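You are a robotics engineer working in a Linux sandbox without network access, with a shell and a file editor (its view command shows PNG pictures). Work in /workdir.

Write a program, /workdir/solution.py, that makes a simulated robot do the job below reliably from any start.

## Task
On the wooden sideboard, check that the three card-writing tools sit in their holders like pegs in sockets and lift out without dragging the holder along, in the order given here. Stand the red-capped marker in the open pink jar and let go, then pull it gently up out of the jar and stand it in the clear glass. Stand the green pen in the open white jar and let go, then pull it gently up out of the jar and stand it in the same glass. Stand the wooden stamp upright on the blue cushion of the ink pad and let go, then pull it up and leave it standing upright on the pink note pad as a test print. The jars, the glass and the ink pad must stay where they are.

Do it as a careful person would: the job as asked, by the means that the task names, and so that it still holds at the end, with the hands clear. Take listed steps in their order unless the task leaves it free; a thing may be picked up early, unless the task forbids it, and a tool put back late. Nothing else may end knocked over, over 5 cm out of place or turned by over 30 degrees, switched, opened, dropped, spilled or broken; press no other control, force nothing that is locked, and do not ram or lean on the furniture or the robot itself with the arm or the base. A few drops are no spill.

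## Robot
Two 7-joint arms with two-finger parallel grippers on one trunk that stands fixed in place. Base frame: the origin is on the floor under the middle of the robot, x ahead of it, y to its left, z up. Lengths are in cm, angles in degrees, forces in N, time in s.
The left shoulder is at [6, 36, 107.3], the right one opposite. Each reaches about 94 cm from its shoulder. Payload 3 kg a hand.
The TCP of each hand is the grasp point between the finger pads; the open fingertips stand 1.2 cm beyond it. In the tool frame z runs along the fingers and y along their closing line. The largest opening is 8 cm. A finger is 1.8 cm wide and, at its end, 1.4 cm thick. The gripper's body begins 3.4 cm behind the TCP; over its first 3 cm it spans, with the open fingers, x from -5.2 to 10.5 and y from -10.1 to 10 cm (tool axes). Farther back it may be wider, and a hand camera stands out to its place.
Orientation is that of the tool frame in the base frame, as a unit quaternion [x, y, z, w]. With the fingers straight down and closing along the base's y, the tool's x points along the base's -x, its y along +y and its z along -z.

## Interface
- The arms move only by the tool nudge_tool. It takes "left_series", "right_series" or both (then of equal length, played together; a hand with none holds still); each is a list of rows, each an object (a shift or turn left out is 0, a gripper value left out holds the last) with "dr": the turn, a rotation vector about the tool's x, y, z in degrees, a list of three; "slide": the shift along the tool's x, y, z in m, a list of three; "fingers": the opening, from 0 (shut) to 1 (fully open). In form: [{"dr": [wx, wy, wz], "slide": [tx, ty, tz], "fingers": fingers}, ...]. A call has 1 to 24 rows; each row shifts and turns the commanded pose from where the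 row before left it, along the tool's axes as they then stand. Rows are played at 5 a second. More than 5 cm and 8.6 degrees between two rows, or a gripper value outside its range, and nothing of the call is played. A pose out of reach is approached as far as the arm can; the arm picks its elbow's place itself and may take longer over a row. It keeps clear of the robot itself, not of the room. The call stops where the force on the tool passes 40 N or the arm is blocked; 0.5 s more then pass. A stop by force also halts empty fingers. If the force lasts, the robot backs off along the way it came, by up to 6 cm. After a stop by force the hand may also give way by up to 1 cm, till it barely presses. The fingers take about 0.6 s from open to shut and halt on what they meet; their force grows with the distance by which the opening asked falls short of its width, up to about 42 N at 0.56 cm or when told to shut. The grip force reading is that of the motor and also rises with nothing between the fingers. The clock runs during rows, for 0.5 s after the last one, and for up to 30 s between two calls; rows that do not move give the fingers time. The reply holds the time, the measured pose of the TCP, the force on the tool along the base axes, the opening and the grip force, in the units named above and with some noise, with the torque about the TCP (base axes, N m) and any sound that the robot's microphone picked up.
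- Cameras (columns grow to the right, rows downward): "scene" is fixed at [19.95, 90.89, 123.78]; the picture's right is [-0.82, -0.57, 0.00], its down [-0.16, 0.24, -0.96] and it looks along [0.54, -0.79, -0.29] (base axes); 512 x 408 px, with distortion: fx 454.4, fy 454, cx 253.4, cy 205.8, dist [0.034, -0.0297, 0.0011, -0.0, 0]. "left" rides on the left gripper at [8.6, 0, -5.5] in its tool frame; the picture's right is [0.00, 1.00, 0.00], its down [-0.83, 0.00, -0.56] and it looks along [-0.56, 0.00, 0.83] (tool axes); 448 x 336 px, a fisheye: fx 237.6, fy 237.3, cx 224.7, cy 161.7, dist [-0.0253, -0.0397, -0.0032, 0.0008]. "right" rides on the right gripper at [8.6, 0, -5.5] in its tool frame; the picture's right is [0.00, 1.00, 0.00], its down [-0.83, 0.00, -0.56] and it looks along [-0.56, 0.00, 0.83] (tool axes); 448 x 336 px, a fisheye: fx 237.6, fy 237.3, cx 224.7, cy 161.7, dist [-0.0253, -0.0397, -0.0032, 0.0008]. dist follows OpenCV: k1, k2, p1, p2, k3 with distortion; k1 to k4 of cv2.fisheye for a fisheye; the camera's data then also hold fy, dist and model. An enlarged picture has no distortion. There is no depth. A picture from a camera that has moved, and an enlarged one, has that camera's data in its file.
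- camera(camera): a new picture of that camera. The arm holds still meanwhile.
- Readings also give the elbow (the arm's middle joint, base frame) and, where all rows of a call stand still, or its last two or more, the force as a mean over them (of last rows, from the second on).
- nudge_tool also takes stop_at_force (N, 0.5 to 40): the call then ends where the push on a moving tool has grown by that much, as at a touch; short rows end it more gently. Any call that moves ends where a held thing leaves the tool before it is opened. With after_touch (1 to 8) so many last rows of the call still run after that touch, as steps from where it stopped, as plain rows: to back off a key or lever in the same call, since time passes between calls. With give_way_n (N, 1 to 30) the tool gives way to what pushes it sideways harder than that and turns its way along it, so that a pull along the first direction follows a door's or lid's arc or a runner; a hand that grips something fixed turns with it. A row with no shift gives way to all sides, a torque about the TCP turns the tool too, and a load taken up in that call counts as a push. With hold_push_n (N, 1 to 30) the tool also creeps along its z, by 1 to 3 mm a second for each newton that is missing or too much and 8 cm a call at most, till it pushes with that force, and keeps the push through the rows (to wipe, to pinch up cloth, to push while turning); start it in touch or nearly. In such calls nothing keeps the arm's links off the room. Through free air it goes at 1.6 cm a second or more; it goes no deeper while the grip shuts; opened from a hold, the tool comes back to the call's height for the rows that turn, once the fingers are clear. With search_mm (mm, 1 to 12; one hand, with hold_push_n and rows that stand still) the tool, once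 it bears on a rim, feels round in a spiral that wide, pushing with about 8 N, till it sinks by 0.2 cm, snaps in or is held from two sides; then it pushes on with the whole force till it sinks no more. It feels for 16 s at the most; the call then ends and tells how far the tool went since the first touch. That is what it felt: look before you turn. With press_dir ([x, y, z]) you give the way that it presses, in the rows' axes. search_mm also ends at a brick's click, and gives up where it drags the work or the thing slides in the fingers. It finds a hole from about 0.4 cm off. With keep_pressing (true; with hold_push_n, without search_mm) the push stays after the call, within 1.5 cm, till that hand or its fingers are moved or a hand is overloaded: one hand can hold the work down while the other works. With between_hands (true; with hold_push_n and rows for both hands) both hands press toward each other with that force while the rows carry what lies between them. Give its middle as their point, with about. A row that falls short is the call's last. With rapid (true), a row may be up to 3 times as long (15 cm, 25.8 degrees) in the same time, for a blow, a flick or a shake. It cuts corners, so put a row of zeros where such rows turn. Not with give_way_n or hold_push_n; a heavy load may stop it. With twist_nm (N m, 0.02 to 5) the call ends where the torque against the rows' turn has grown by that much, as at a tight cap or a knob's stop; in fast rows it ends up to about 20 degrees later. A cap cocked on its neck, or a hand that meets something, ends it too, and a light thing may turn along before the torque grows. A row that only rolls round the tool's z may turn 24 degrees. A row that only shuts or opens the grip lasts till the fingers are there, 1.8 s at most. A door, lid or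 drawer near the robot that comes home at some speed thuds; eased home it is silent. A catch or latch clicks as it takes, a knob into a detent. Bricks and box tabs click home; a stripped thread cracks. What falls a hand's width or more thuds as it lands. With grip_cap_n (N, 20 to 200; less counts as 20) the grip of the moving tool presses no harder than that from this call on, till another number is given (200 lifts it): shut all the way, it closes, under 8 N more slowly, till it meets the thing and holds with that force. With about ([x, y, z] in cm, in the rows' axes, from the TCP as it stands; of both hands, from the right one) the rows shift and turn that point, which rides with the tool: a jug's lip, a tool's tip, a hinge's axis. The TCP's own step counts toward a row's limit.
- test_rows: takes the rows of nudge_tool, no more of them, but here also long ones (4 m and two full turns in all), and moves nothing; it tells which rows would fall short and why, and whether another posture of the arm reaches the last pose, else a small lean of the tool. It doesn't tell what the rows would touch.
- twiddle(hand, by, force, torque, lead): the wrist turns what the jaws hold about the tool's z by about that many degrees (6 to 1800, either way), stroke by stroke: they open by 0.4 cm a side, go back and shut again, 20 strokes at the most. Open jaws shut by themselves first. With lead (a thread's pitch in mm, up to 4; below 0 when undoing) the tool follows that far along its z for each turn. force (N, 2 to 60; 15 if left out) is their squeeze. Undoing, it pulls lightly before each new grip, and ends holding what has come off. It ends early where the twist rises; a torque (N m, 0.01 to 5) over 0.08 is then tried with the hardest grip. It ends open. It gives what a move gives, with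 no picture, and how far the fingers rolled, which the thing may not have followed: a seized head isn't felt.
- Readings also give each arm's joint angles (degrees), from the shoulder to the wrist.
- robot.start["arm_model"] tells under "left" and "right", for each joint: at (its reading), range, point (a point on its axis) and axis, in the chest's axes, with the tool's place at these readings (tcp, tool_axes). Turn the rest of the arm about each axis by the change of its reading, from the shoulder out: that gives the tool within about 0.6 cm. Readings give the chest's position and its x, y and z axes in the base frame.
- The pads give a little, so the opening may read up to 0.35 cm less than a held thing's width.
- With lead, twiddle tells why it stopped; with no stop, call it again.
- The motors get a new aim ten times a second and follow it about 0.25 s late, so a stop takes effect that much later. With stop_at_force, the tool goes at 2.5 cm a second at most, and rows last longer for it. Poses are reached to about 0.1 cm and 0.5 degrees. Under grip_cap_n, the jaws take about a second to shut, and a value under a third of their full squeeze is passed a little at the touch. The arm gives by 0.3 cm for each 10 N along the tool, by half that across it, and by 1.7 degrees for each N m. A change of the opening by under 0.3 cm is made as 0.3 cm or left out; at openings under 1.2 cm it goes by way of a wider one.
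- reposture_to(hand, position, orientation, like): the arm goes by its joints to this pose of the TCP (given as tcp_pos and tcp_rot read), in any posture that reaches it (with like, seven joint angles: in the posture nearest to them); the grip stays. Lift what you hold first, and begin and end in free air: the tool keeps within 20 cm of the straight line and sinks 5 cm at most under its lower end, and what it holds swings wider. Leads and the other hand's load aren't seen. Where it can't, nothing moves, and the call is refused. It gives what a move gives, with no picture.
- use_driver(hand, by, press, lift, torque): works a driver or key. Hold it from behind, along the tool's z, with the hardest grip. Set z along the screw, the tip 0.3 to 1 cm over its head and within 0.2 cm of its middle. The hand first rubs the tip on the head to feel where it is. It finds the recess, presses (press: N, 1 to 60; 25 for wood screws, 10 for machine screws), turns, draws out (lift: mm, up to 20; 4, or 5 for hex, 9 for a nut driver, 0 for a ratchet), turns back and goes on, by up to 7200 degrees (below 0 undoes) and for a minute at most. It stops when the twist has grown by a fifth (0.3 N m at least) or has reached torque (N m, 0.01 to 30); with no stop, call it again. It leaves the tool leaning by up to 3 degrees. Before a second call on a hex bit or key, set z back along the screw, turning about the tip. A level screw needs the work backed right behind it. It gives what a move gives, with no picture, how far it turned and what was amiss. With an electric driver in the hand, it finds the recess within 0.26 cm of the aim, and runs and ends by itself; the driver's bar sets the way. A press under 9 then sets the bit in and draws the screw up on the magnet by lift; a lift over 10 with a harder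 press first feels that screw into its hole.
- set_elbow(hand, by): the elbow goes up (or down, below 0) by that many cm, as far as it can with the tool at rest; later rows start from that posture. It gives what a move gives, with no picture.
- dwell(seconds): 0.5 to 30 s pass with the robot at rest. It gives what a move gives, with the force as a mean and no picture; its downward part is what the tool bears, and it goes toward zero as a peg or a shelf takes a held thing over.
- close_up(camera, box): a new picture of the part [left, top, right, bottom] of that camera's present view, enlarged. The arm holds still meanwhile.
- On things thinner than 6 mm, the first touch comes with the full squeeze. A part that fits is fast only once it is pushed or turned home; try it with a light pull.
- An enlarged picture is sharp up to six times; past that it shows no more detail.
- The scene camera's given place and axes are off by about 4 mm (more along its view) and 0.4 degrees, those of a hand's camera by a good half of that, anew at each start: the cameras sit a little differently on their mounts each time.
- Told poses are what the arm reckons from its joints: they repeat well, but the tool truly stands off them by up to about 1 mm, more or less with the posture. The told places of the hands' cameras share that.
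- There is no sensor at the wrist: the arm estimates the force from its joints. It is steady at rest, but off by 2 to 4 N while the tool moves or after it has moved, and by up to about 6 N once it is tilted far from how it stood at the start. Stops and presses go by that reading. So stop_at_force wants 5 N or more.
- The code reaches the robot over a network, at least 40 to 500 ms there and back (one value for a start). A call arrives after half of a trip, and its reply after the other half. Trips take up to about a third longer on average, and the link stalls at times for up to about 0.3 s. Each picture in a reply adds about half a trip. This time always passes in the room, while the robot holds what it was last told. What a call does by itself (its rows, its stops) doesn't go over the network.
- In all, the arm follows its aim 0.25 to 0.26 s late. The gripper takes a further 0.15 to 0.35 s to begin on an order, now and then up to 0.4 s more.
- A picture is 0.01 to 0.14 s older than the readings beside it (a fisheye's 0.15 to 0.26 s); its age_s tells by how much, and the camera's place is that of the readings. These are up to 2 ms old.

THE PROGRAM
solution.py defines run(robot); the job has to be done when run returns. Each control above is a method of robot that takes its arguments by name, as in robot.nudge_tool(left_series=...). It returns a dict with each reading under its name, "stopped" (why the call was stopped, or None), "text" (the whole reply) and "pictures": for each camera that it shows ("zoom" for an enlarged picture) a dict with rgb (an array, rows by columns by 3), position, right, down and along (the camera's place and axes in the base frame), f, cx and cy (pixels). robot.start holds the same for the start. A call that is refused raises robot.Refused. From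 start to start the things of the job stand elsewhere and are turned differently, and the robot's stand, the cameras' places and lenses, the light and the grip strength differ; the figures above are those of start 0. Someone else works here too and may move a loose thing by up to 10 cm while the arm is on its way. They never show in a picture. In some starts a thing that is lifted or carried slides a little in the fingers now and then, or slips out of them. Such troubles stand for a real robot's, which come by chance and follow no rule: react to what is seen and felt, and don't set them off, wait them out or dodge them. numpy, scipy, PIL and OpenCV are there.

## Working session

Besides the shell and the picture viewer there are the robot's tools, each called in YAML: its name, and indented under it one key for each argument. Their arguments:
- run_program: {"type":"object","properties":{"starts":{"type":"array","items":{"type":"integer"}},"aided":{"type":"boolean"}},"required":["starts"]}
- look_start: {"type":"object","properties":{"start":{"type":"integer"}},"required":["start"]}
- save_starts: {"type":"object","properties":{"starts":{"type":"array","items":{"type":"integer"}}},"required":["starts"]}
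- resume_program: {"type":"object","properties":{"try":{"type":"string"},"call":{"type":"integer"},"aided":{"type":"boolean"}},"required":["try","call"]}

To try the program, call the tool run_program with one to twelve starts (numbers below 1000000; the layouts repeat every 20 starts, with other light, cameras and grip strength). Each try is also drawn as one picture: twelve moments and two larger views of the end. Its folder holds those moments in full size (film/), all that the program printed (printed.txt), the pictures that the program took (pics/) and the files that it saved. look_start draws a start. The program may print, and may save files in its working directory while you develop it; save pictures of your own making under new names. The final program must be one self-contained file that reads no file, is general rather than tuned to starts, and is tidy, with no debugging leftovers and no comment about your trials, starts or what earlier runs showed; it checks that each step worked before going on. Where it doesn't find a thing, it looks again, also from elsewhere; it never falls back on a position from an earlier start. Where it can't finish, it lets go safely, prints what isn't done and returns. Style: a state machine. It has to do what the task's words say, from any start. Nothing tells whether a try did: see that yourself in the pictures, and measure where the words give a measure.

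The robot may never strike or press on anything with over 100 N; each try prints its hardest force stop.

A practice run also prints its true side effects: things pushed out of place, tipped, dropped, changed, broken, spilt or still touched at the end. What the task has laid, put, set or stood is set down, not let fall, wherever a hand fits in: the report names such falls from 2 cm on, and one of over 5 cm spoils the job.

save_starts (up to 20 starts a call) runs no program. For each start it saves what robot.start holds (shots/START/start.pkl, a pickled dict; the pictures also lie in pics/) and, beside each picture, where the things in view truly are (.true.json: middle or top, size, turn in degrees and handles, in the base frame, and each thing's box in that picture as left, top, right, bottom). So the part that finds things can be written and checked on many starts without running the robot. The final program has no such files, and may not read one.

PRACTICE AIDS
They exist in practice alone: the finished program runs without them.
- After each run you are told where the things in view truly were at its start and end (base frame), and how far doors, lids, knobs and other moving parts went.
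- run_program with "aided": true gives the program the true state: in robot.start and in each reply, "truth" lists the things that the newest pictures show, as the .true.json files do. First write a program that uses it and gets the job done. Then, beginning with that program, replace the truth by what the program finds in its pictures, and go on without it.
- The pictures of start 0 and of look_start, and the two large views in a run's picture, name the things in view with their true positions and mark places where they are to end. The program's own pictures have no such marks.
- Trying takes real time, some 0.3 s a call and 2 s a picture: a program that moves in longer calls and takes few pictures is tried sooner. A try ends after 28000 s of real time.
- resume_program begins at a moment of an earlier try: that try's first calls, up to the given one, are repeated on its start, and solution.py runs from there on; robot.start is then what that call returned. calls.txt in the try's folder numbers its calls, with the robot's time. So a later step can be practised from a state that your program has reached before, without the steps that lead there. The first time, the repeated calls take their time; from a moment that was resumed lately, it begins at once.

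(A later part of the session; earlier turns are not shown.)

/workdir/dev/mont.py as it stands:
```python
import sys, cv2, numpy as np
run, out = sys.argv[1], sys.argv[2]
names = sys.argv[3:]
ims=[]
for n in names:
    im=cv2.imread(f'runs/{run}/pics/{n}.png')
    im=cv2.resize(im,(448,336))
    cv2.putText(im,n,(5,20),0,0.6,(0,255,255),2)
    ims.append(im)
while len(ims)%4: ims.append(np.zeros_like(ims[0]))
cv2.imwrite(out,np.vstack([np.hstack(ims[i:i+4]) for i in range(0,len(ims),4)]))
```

View /workdir/runs/022_start201/film.png

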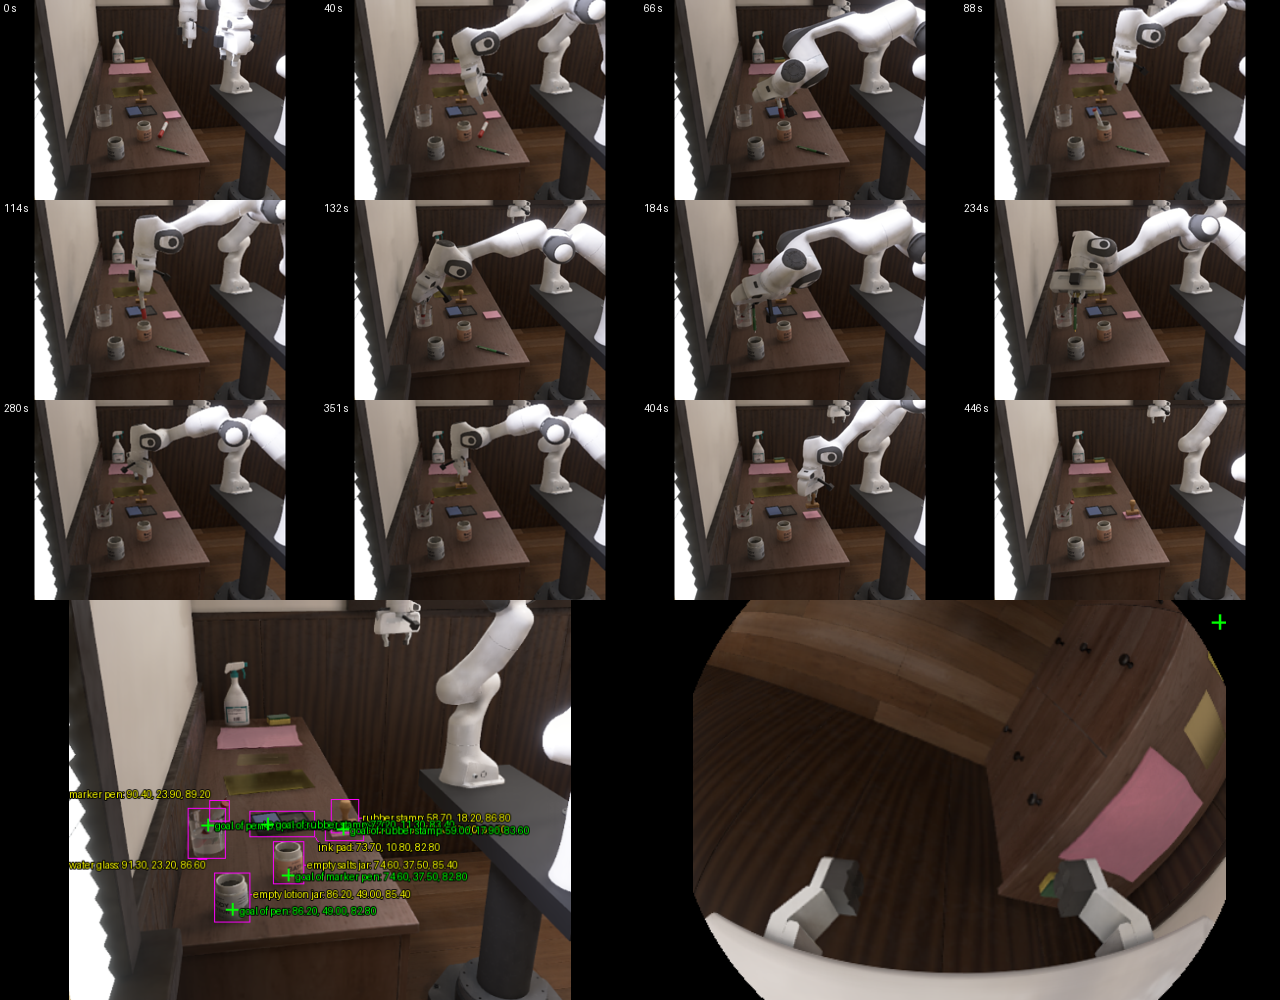

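```bash
cd /workdir && ls runs/022_start201/pics/*.png | xargs -n1 basename | tr '\n' ' '; echo; sed -n 135,195p runs/022_start201/calls.txt | tr '\n' ';'; sed -n '/^class Handle/,/^MODELS/p' solution.py | head -150
```

```text
000_left.png 000_right.png 000_scene.png 008_left.png 011_left.png 013_left.png 016_left.png 020_left.png 027_left.png 028_scene.png 033_left.png 034_scene.png 039_left.png 040_scene.png 046_left.png 049_left.png 052_left.png 056_left.png 064_left.png 065_scene.png 069_left.png 070_scene.png 075_left.png 076_scene.png 082_left.png 086_left.png 088_left.png 090_left.png 095_left.png 101_left.png 102_scene.png 106_left.png 107_scene.png 111_left.png 112_scene.png 117_left.png 120_left.png 122_left.png 127_left.png 134_left.png 135_scene.png 139_left.png 140_scene.png 144_left.png 145_scene.png 150_left.png 154_left.png 156_left.png 158_left.png 163_left.png 173_left.png 175_left.png 179_left.png 188_left.png 190_left.png 195_left.png 201_left.png 202_scene.png 206_left.png 207_scene.png 211_left.png 212_scene.png 217_left.png 219_left.png 222_left.png 228_left.png 229_scene.png 232_left.png 233_scene.png 237_left.png 238_scene.png 243_left.png 246_left.png 249_left.png 253_left.png 255_left.png 
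135 271.1 s camera;136 274.0 s nudge_tool;137 277.1 s reposture_to;138 280.3 s reposture_to;139 280.4 s camera;140 283.8 s nudge_tool;141 286.2 s nudge_tool;142 288.6 s nudge_tool;143 291.7 s nudge_tool;144 293.3 s nudge_tool;145 294.4 s reposture_to;146 296.3 s reposture_to;147 297.3 s reposture_to;148 297.4 s camera;149 299.4 s reposture_to;150 299.5 s camera;151 303.3 s nudge_tool;152 305.6 s reposture_to;153 307.9 s reposture_to;154 308.0 s camera;155 311.3 s nudge_tool;156 313.7 s nudge_tool;157 316.4 s nudge_tool;158 318.8 s nudge_tool;159 320.8 s nudge_tool;160 324.7 s nudge_tool;161 326.1 s reposture_to;162 326.2 s camera;163 329.0 s reposture_to;164 329.1 s camera;165 331.9 s nudge_tool;166 335.0 s reposture_to;167 338.2 s reposture_to;168 338.3 s camera;169 341.7 s nudge_tool;170 344.1 s nudge_tool;171 346.4 s nudge_tool;172 351.0 s nudge_tool;173 351.1 s camera;174 351.4 s camera;175 355.2 s reposture_to;176 357.2 s reposture_to;177 358.4 s reposture_to;178 358.5 s camera;179 358.7 s camera;180 360.9 s nudge_tool;181 362.7 s nudge_tool;182 365.5 s nudge_tool;183 365.7 s camera;184 365.9 s camera;185 367.2 s nudge_tool;186 369.8 s nudge_tool;187 373.6 s nudge_tool;188 374.7 s reposture_to;189 374.8 s camera;190 378.5 s reposture_to;191 378.6 s camera;192 381.0 s nudge_tool;193 384.3 s reposture_to;194 384.4 s camera;195 388.9 s nudge_tool;class Handle:
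    """A part by which a tool can be pinched. The fingers close across the z of one of its frames."""
    width: float
    frames: np.ndarray
    costs: tuple
    depth: float = -PAD      # how far past it the TCP reaches

    def opening(self, play=PLAY):
        return min(8.0, self.width + 2 * play)


SHAFT = pose(np.outer((4.5, 3.3, 5.3, 2.0, 0.5), Z)), (0, 0.6, 0.5, 1.25, 2)
HANDLES = {
    "marker": [Handle(1.8, *SHAFT)],
    "pen": [Handle(1.0, *SHAFT)],
    "stamp": [Handle(2.84, pose([Z * 6.0]), (0,), depth=0.3), Handle(1.6, pose([Z * 3.55]), (2,)),
              Handle(1.95, pose([[-2.2, 0, 1.05], [2.2, 0, 1.05]]) @ turn(X, 90), (3, 3))],
}


@dataclass
class World:
    """Where everything is believed to be."""
    board: Sideboard
    poses: dict = field(default_factory=dict)
    inside: dict = field(default_factory=dict)      # the holder that each tool stands in or on
    clutter: tuple = ()                             # spots of the top that aren't known to be bare

    def without(self, name):
        return World(self.board, {n: p for n, p in self.poses.items() if n != name}, clutter=self.clutter)

    def guests(self, holder):
        return [name for name, where in self.inside.items() if holder and where == holder]

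    def level(self, points):
        """The height of the top, or of the pad on it, under each point."""
        heights = np.zeros(points.shape[:-1])
        for name in set(PADS) & set(self.poses):
            local = carry(inverse(self.poses[name]), points)
            for centre, half in MODELS[name].boxes:
                over = (np.abs(local - centre) < half)[..., :2].all(-1)
                heights[over] = min(2 * half[2], MODELS[name].floor)
        return self.board.height + heights

    def gap(self, balls, skip=(), top=True):
        """The least distance of each set of balls from the wall, the sideboard and the things."""
        centres, radii = balls[..., :3], balls[..., 3]
        x, _, z = np.moveaxis(self.board.local(centres), -1, 0)
        gaps = self.board.WALL - x - radii
        if top:
            gaps = np.minimum(gaps, z - radii)
        for name, where in self.poses.items():
            if name not in skip:
                near = norm(centres - origin(where)) - radii < 18
                distance = MODELS[name].distance(carry(inverse(where), centres[near])) - radii[near]
                gaps[near] = np.minimum(gaps[near], distance)
        return gaps.min(-1)

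    def hand_gap(self, tools, opening, skip=()):
        """As gap, for the hand. Its fingers may come down to the top."""
        balls = carry_balls(tools, hand_balls(opening))
        fingers = balls.shape[-2] - len(PALM)
        return np.minimum(self.gap(balls[..., :fingers, :], skip, top=False), self.gap(balls[..., fingers:, :], skip))

    def sunk(self, tools, opening):
        """How far the poses have to rise for the fingertips to clear the top."""
        lowest = carry(tools, FINGERTIPS * [1, opening / 2 + 1.4, 1])[..., 2].min(-1)
        return np.maximum(self.board.height + SKIM - lowest, 0)


def eased(arm, tools, height):
    """The poses moved away from a shoulder that they are too near to, as they rise by this height."""
    outward = (origin(tools) - arm.shoulder) * [1, 1, 0]
    return shifted(tools, unit(outward) * ramp(-norm(outward), -44, -30)[..., None] * max(height - 2.5, 0))


def backed_off(arm, tools, distance):
    return eased(arm, shifted(tools, distance * unit(0.7 * Z - axis_of(tools))), distance)


def rate(arm, world, tracks, gaps, opening):
    """The cost of each track of tool poses, and the joint angles along it. Its first pose is the crucial one."""
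    costs, joints = np.full(len(tracks), np.inf), np.zeros(tracks.shape[:2] + (7,))
    wrists = origin(tracks) - 21 * axis_of(tracks)
    live = np.flatnonzero((gaps > TIGHTEST) & (norm(wrists - arm.shoulder).max(1) < 81))
    for k in range(tracks.shape[1]):
        if len(live):
            gaps[live] = np.minimum(gaps[live], world.hand_gap(tracks[live, k], opening))
            live = live[gaps[live] > TIGHTEST]
    for k in range(tracks.shape[1]):
        if len(live):
            goals = tracks[live, k]
            joints[live, k], met = arm.follow(goals, joints[live, 0], 8) if k else arm.solve(goals)
            gaps[live] = np.minimum(gaps[live], world.gap(arm.balls(joints[live, k])) - ARM_MARGIN)
            live = live[met & (gaps[live] > TIGHTEST)]
    sweep = np.abs(joints[live] - joints[live, :1]).max((1, 2))
    costs[live] = (3 * ramp(-gaps[live], -2.5, 0) ** 2 + 2 * ramp(-arm.slack(joints[live]).min(1), -25, 0) ** 2
                   + 2 * ramp(sweep, 25, 70))
    return costs, joints


def foot_of(name, where):
    """The lower end of a tool's axis."""
    model = MODELS[name]
    return origin(where) + model.bottom * axis_of(where) * np.where(axis_of(where)[..., 2:] < 0, -1, 1)


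def standing(name, foot, toward):
    """The pose of a stick with this foot whose axis runs through the other point."""
    direction = unit(toward - foot)
    return aimed(foot - MODELS[name].bottom * direction, direction)


def ways_out(world, name, where, holder):
    """The rigid motions that take a tool from where it is into free air.

    A stick in a cup is first swung about its foot to the middle of the mouth, so that it comes out freely.
    """
    if holder not in CUPS:
        return pose(np.outer([1.5, 5, 9], Z))
    mouth = origin(world.poses[holder]) + Z * MODELS[holder].top
    foot = foot_of(name, where)
    old, new = unit(origin(where) - foot), unit(mouth - foot)
    swing = pose(foot + 0.3 * Z, rotation(np.degrees(np.cross(old, new)))) @ pose(-foot)
    return pose(np.array([0 * Z, (mouth - foot) * 0.6, mouth - foot + OVER_RIM * Z])) @ swing


@dataclass
class Grip:
    """How a tool is held."""
    arm: Arm
    name: str
    handle: Handle
    flipped: bool           # a stick is to stand on its z end
    hand: np.ndarray        # the hand in the frame of the tool as that is to stand

    def balls(self):
        """The tool's balls in the hand's frame."""
        return carry_balls(inverse(self.hand), MODELS[self.name].balls())

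    def pose(self, hand):
        """The tool's pose with the hand at this one."""
        return hand @ inverse(self.hand) @ turn(Y, 180 * self.flipped)


@dataclass
class Pick:
    grip: Grip
    cost: float
    opening: float
```

```bash
cd /workdir && python3 dev/mont.py 022_start201 /tmp/m1.png 154_left 156_left 158_left 163_left 173_left 175_left 179_left 188_left 190_left 195_left 201_left 206_left
```

```text
(no output)
```

View /tmp/m1.png

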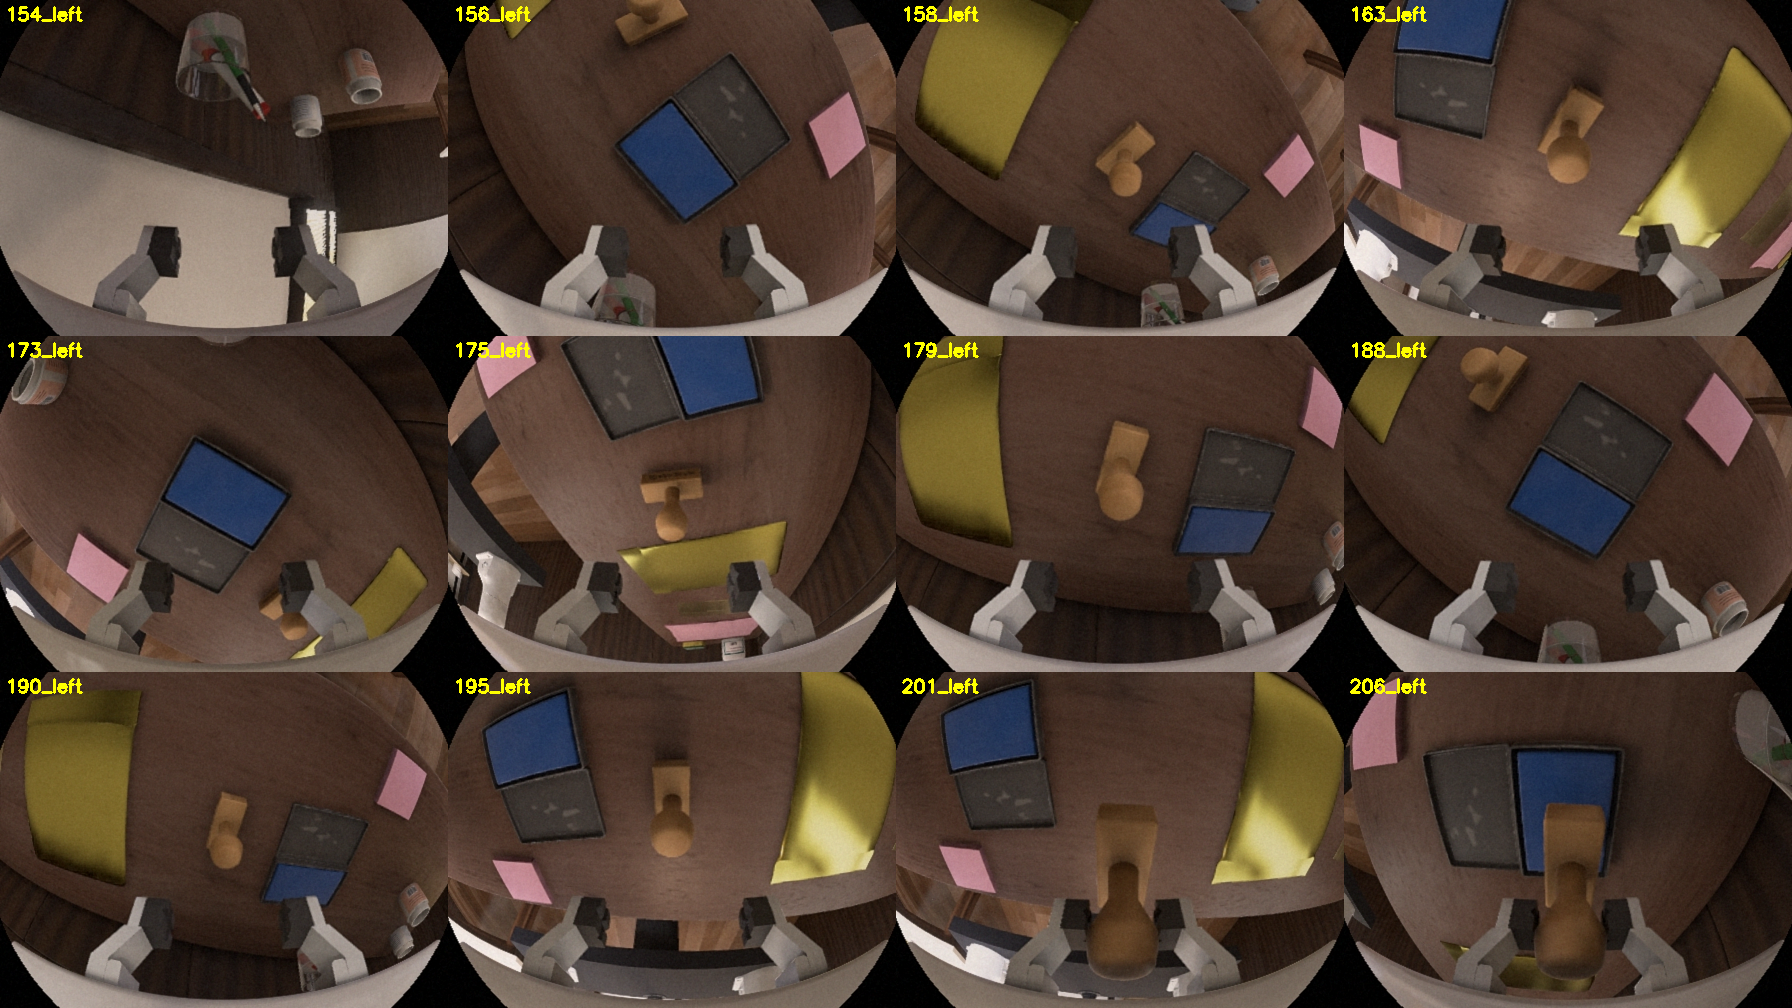

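```bash
cd /workdir && cat src/8_lookout.py
```

```text
class Lookout:
    """Keeps the world up to date with the cameras."""

    def __init__(self, rig):
        self.rig = rig
        views = [rig.view(rig.robot.start["pictures"], camera) for camera in ("scene", "left", "right")]
        self.world = World(find_sideboard(views))
        self.first_views = [view.classify(self.world.board.spots(2.0)) for view in views]
        self.blur = {}          # grows with how far off, and how flat, the view was that each pose comes from
        self.proof = {}         # the close views of the things whose pose is sure
        self.doubted = {}       # where a tool wasn't confirmed; if it is measured there again, that holds

    def note(self, name, sighting, blur=np.inf):
        """Takes the sighting for the thing's pose. What stands in or on it has moved along."""
        world = self.world
        shift = origin(sighting.pose) - origin(world.poses.get(name, sighting.pose))
        if norm(shift) > 1.2:
            self.proof.pop(name, None)
            for guest in world.guests(name):
                world.poses[guest] = shifted(world.poses[guest], shift)
                self.proof.pop(guest, None)
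        world.poses[name], world.inside[name], self.blur[name] = sighting.pose, sighting.holder, blur

    def forget(self, name):
        """Drops what is known of the thing, and of what stands in or on it."""
        for thing in [name] + self.world.guests(name):
            for record in (self.world.poses, self.world.inside, self.proof):
                record.pop(thing, None)

    def survey(self):
        """Finds all things roughly, and the cups, which the arms have to keep clear of, exactly."""
        for name in CUPS + PADS + TOOLS:
            sighting = best_sighting(self.first_views, self.world, name)
            if sighting.score > FAINT:
                self.note(name, sighting)
        for name in CUPS:
            self.find(name)
        self.tell_jars_apart()
        spots = self.world.board.spots(2.0)
        self.world.clutter = spots[np.max([view.colour_at("bare", spots)[0] for view in self.first_views], 0) < 0.3]
        self.rig.camera_errors["scene"] = aim_error(self.first_views[0], {cup: self.world.poses[cup] for cup in CUPS})

    def tell_jars_apart(self):
        pink, white = (redness(self.proof[jar], self.world.poses[jar]) for jar in JARS)
        if pink < white:
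            for record in (self.world.poses, self.blur, self.proof):
                record[JARS[0]], record[JARS[1]] = record[JARS[1]], record[JARS[0]]

    def picture(self, camera):
        return self.rig.photo(camera).classify(self.world.board.spots(2.0))

    def past_load(self, view):
        load = self.rig.load
        return view.behind(carry_balls(self.rig.tool(load.arm), load.balls())) if load else view

    def follow(self, view, names):
        """Sharpens the poses of the things that the view shows, and notes those that were moved."""
        world = self.world
        for name in [name for name in CUPS + PADS + TOOLS if name in names and name in world.poses]:
            where, holder = world.poses[name], world.inside[name]
            views = unhidden([self.past_load(view)], world, name)
            offset = view.eye - origin(where)
            blur = max(norm(offset), 22) ** 2 / max(offset[2], 1)
            here = before = graded(views, world, name, where, holder)
            plain = here.seen > 0.6 and norm(offset) / view.picture["f"] < 0.27 and unit(offset)[2] > 0.25
            if not plain or at_rest(world, name, where, holder) is None:
                continue
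            as_good = blur < 1.5 * self.blur[name]
            if here.score < CLEAR or as_good:
                here = refined(views, world, name, where, holder, 0.4)
            if here.score < CLEAR:
                there = best_sighting(views, world, name)
                if there.score > max(CLEAR + 0.1, here.score + 0.3):
                    self.proof.pop(name, None)
                    self.note(name, there)
            elif here.score > CLEAR + 0.15 and (blur < self.blur[name] or as_good and here.score > before.score + 0.25):
                self.note(name, here, blur)

    def confirm(self, name, view):
        """Whether this closer view still shows the tool where it was; its pose is then corrected."""
        world = self.world
        if name not in self.proof:
            return False
        where, holder, views = world.poses[name], world.inside[name], unhidden([view], world, name)
        earlier = self.proof[name] if at_rest(world, name, where, holder) is None else []
        here = refined(views + earlier, world, name, where, holder, 0.4)
        alone = graded(views, world, name, here.pose, holder)
        if alone.score > 0.5 and apart(here.pose, where)[1] < 10:
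            self.note(name, here, 20)
        elif alone.seen > 0.4 and norm(origin(where) - self.doubted.get(name, np.inf)) > 1.0:
            self.doubted[name] = origin(where)
            del self.proof[name]
        return name in self.proof

    def watch(self, names, in_free_air=True):
        """Sees if these things are still in their places, and how the tool lies in the fingers. Returns the views."""
        rig, load = self.rig, self.rig.load
        views = [self.picture(load.arm.name), self.picture("scene")]
        if not rig.holds(load):
            raise Setback(f"the {load.name} slipped out")
        if in_free_air:
            load.hand = in_hand(views, load, rig.tool(load.arm))
        for view in views:
            self.follow(view, names)
        return [self.past_load(view) for view in views]

    def in_place(self, name, views):
        """Whether one of the views shows the holder where it is believed to be."""
        world = self.world
        return any(graded([view], world, name, world.poses[name], None).score > FAINT
                   for view in unhidden(views, world, name))

    def look_at(self, point, name, slant, nearest, shun):
        """A picture of this point from a good side, not from the directions of the places to shun."""
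        rig, world = self.rig, self.world
        arms = sorted(rig.arms, key=lambda arm: norm(arm.shoulder - point) - 14 * (arm is rig.active))
        skip = [name, world.inside.get(name)] + world.guests(name)
        for arm in [rig.load.arm] if rig.load else arms:
            rig.take_turn(arm, world)
            postures = viewpoints(arm, world, point, skip, rig.joints(arm), rig.load_balls(arm), rig.rival(arm),
                                  slant, nearest, shun)
            if postures:
                rig.travel(arm, world, postures)
                view = self.picture(arm.name)
                self.follow(view, set(world.poses) - {name})
                return self.past_load(view)
        raise Setback(f"no camera can be brought near the {name}")

    def measure(self, name):
        """Looks at the thing from close by till its pose is sure. False if it isn't about there."""
        world, views, misses = self.world, [], 0
        while len(views) < 4 and misses < 3:
            where = world.poses[name]
            standing_up = world.inside[name] in CUPS
            point = origin(where) + 3 * Z * (standing_up or name in CUPS + ("stamp",))
            slant = 50 if standing_up else 38 if name in CUPS + ("stamp",) else 15
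            end_on = [point + origin(where) - foot_of(name, where)] if standing_up else []
            views.append(self.look_at(point, name, slant, 24, [view.eye for view in views] + end_on))
            latest = unhidden(views[-2:], world, name)
            sighting = best_sighting(latest, world, name)
            if sighting.score < FAINT:
                misses += 1
                continue
            self.note(name, sighting)
            level = at_rest(world, name, sighting.pose, sighting.holder) is not None
            enough = len(views) > 1 or (level and sighting.score > (0.85 if name == "stamp" else CLEAR))
            if enough and sighting.score > CLEAR - 0.06 * (len(views) - 1) and apart(sighting.pose, where)[0] < 6:
                self.note(name, refined(latest, world, name, sighting.pose, sighting.holder, 0.3), 34)
                self.proof[name] = latest
                return True
        return False

    def find(self, name):
        """Makes sure of the thing's pose. Where it isn't at its last place, looks all over the sideboard."""
        world, decoys = self.world, []
        if name in world.poses and self.measure(name):
            return
        last = origin(world.poses.get(name, world.board.frame))
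        stations = carry(world.board.frame, np.array(
            [[-22, y, 0] for y in np.arange(world.board.ends[1] - 14, -50, -26)]))
        views = []
        for station in 2 * sorted(stations, key=lambda station: norm(station - last)):
            self.forget(name)
            earlier = [views[-len(stations)].eye] if len(views) >= len(stations) else []
            views.append(self.look_at(station, name, 20, 40, earlier))
            sighting = best_sighting([views[-1], self.past_load(self.picture("scene"))], world, name, decoys)
            if sighting.score > FAINT:
                self.note(name, sighting)
                if self.measure(name):
                    return
                decoys.append(origin(sighting.pose))
        self.forget(name)
        raise Missing(name)
```

```bash
cd /workdir && cat src/6_finding.py
```

```text
# ---------------------------------------------------------------------------- finding things

FAINT = 0.4          # the score under which a thing counts as not seen,
CLEAR = 0.6          # and that over which it counts as plainly seen
NEAR = 17.0          # how far around its last place a thing is looked for first


@dataclass
class Sighting:
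    pose: np.ndarray
    holder: str = None
    score: float = 0.0
    seen: float = 0.0       # how many views of the whole outline the score rests on


def unhidden(views, world, name):
    """The views, less what other things hide of this one, or, for the glass, show through it."""
    point = origin(world.poses[name])
    solid = set(world.poses) & set(TOOLS + JARS) - {name, world.inside.get(name)}

    def in_front(eye):
        depth = np.inf if name == "glass" else norm(point - eye) - 2
        return [carry_balls(world.poses[other], MODELS[other].balls())
                for other in solid if norm(origin(world.poses[other]) - eye) < depth]

    return [view.behind(np.vstack([np.zeros((0, 4))] + in_front(view.eye))) for view in views]


def bare_outline(world, name, where, holder):
    """The part of a thing's outline that its holder leaves in sight."""
    outline = MODELS[name].outline
    if holder not in CUPS:
        return outline
    return outline[carry(where, outline[:, :3])[:, 2] > world.board.height + MODELS[holder].opaque + 0.3]


def graded(views, world, name, where, holder):
    outline = bare_outline(world, name, where, holder)
    colour, edges, seen = agreement(views, outline, where[None], 0.5)
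    score = colour[0] + 0.3 * edges[0]
    if holder in CUPS:      # a cup's own lines can pass for a stick, but not for its key colour
        key = outline[outline[:, 12] == COLOURS.index(MODELS[name].key[0])]
        score = min(score, 0.25 + 1.5 * agreement(views, key, where[None], 0.5)[0][0]) if len(key) else 0.0
    return Sighting(where, holder, score, seen[0])


def at_rest(world, name, where, holder):
    """The pose, set squarely down, of a thing that rests on one level, where one view can tell it; else None."""
    if name not in TOOLS:
        return where
    toppled = name not in STICKS and axis_of(where)[2] < 0.9
    centres = carry(where, MODELS[name].balls()[:, :3])
    levels = world.level(centres[:, None] + 1.3 * toppled * compass(np.arange(0, 360, 90)))
    if holder in CUPS or np.ptp(levels) > 0.1:
        return None
    for resting in MODELS[name].restings:
        pointer = 0 if axis_of(resting)[2] > 0.9 else 2
        yaw = bearing_of(where[:3, pointer]) - bearing_of(resting[:3, pointer])
        rest = pose([*origin(where)[:2], levels.max()]) @ turn(Z, yaw) @ resting
        rolled = name not in STICKS and abs(rest[:3, 0] @ where[:3, 0]) < 0.9
        if axis_of(rest) @ axis_of(where) > 0.98 and apart(rest, where)[0] < 1.5 and not rolled:
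            return rest
    return None


def pad_under(world, name, where):
    """The pad on whose cushion or paper the stamp stands upright, if any."""
    if name == "stamp" and axis_of(where)[2] > 0.97:
        for pad in set(PADS) & set(world.poses):
            if (np.abs(origin(inverse(world.poses[pad]) @ where)[:2]) < (2.2, 1.6 if pad == "ink pad" else 2.2)).all():
                return pad
    return None


def refined(views, world, name, where, holder, slack):
    """The best sighting within about slack of this pose."""
    model = MODELS[name]
    outline, rest = bare_outline(world, name, where, holder), at_rest(world, name, where, holder)
    if holder in CUPS:
        cup, base = MODELS[holder], origin(world.poses[holder])

        def misfit(poses):
            foot = foot_of(name, poses) - base
            mouth = foot + axis_of(poses) * ((cup.top - foot[:, 2]) / axis_of(poses)[:, 2])[:, None]
            through_wall = np.maximum(norm(foot[:, :2]) + model.radius - cup.bore - 0.5, 0)
            through_rim = np.maximum(norm(mouth[:, :2]) + model.radius - cup.mouth, 0)
            return 0.3 * ((foot[:, 2] - cup.floor) ** 2 + through_wall ** 2 + through_rim ** 2)

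        about = where @ pose(outline[:, :3].mean(0))
        best = fit(views, outline, where, about, slack * np.array([1, 1, 0.5, 9, 9, 0]), misfit)
    elif len(views) > 1 and rest is None:
        best = fit(views, outline, where, where, slack * np.array([1, 1, 1, 9, 9, 9 * (name not in STICKS)]))
    else:
        freedom = slack * np.array([1, 1, 0, 0, 0, 12 * bool(model.symmetry)])
        best = fit(views, outline, where if rest is None else rest, pose(origin(where)), freedom)
    return graded(views, world, name, best, holder if holder in CUPS else pad_under(world, name, best))


def rough_scores(views, outline, poses):
    return np.concatenate([np.dot((1, 0.3), agreement(views, outline, block, 0.7)[:2])
                           for block in np.array_split(poses, 1 + len(poses) // 4000)])


def poses_on_top(views, world, name, spots, resting):
    """The poses, resting this way, that put the thing's key colour on a spot where the views show it."""
    model = MODELS[name]
    colour, point = model.key[0], carry(resting, model.key[1][None])[0]
    if name in CUPS:
        return pose(spots)
    if name in TOOLS:
        spots = np.column_stack([spots[:, :2], world.level(spots)])

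    def shown(points):
        strength, seen = np.sum([view.colour_at(colour, points + Z * point[2]) for view in views], 0)
        return strength / np.maximum(seen, 1)

    hint = shown(spots)
    spots, hint = spots[hint > 0.2], hint[hint > 0.2]
    hint -= 0.6 * shown(spots[:, None] + 7.5 * compass(np.arange(0, 360, 60))).mean(1)
    turns = turn(Z, np.arange(0, model.symmetry, 12)) @ pose(-point * [1, 1, 0]) @ resting
    return (pose(spots[np.argsort(-hint)[:700]])[:, None] @ turns).reshape(-1, 4, 4)


def on_top(views, world, name, spots, avoid):
    """The likeliest sightings of the thing on the top, clear of the cups and of the places to avoid."""
    model, guesses = MODELS[name], []
    for resting in model.restings:
        poses = poses_on_top(views, world, name, spots, resting)
        for place in [origin(world.poses[cup]) for cup in CUPS if cup in world.poses and cup != name] + list(avoid):
            poses = poses[norm((origin(poses) - place)[:, :2]) > (5.0 if name in CUPS else 3.3)]
        scores = rough_scores(views, model.outline[::3], poses) if len(poses) else []
        for _ in range(min(3, len(poses))):
            guess = poses[scores.argmax()]
            guesses.append((scores.max(), guess))
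            distance = norm(origin(poses) - origin(guess))
            scores[(distance < 2.5) & ((axis_of(poses) @ axis_of(guess)) > 0.8)] = 0
    least = max([0.1] + [0.7 * score for score, _ in guesses])
    return [refined(views, world, name, guess, None, 0.7) for score, guess in guesses if score > least]


def in_cup(views, world, name, holder):
    """The likeliest sightings of a stick in the cup, one for either end up."""
    cup, base, radius = MODELS[holder], origin(world.poses[holder]), MODELS[name].radius
    low, high, out = grid(np.arange(0, 360, 45), np.arange(0, 360, 15), (0.4, 0.9))
    upright = standing(name, base + (cup.bore - radius) * compass(low) + Z * cup.floor,
                       base + out[:, None] * (cup.mouth - radius) * compass(high) + Z * cup.top)
    found = []
    for poses in (upright, upright @ turn(Y, 180)):
        scores = rough_scores(views, bare_outline(world, name, poses[0], holder), poses)
        if scores.max() > 0.2:
            found.append(refined(views, world, name, poses[scores.argmax()], holder, 0.5))
    return found


def best_sighting(views, world, name, avoid=()):
    """Where the views show the thing most likely: near its last place or, with none, anywhere on the sideboard."""
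    last = world.poses.get(name)

    def distance(points):
        return np.zeros(points.shape[:-1]) if last is None else norm((points - origin(last))[..., :2])

    spots = world.board.spots(0.6)
    found = on_top(views, world, name, spots[distance(spots) < NEAR], avoid)
    if last is not None:
        found.append(refined(views, world, name, last, world.inside[name], 0.7))
    for cup in CUPS:
        if name in STICKS and cup in world.poses and distance(origin(world.poses[cup])) < NEAR:
            found += in_cup(views, world, name, cup)

    def merit(one):
        tipped = name == "stamp" and abs(axis_of(one.pose)[2] - (1 if last is None else axis_of(last)[2])) > 0.5
        return one.score - 0.012 * distance(origin(one.pose)) - 0.08 * tipped

    return max(found, key=merit, default=Sighting(pose()))


def redness(views, where):
    """How much redder than its neck the label of a jar is."""
    values = []
    for view in views:
        around = compass(bearing_of(view.eye - origin(where)) + np.linspace(-55, 55, 12))
        label, neck = (view.project(origin(where) + radius * around + np.array(heights)[:, None, None] * Z)
                       for radius, heights in ((3.0, (1.4, 2.2, 3.0, 3.8)), (2.6, (5.9, 6.4))))
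        if view.sees(label).mean() > 0.6 and view.sees(neck).mean() > 0.6:
            label, neck = (np.median(view.tones(view.pick(view.logs, p[view.sees(p)]))[1]) for p in (label, neck))
            values.append(label - neck)
    return np.mean(values) if values else 0.1


def in_hand(views, load, hand):
    """The hand's pose on its load: the believed one, unless the views plainly show the tool slid or swung."""
    outline, believed = MODELS[load.name].outline, load.pose(hand)
    along = axis_of(believed @ load.handle.frames[0])
    across = unit(np.cross(hand[:3, 1], along))
    pinch = pose(origin(hand) + PAD * axis_of(hand), np.column_stack([across, np.cross(along, across), along]))

    def best_of(slides, tilts, freedom):
        slides, tilts = grid(slides, tilts)
        guesses = pinch @ turn(Y, tilts) @ pose(np.outer(slides, Z)) @ inverse(pinch) @ believed
        merits = rough_scores(views, outline, guesses) - 0.03 * np.abs(slides) - 0.003 * np.abs(tilts)
        best = fit(views, outline, guesses[merits.argmax()], pinch, freedom)
        score = np.dot((1, 0.5), agreement(views, outline, best[None], 0.15)[:2])[0]
        return score, inverse(best @ turn(Y, 180 * load.flipped)) @ hand

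    stick = load.name in STICKS
    slides = 0.5 * (np.arange(-20, 21) if stick else np.arange(-6, 7))
    kept_score, _ = best_of([0], [0], [0.06, 0.06, 0.1, 0.4, 0.5, 0.5])
    slid_score, slid = best_of(slides, [0], [0.12, 0.06, 0.4, 0.4, 0.5, 0.5])
    swung_score, swung = best_of(slides, np.arange(-48, 49, 4), [0.25, 0.06, 0.5, 0.6 if stick else 2.5, 4, 4])
    if swung_score > max(CLEAR, max(kept_score, slid_score) + 0.25) and apart(swung, load.hand)[1] > 12:
        return swung
    if slid_score > max(CLEAR, kept_score + 0.12) and apart(slid, load.hand)[0] > 1.0:
        return slid
    return load.hand
```

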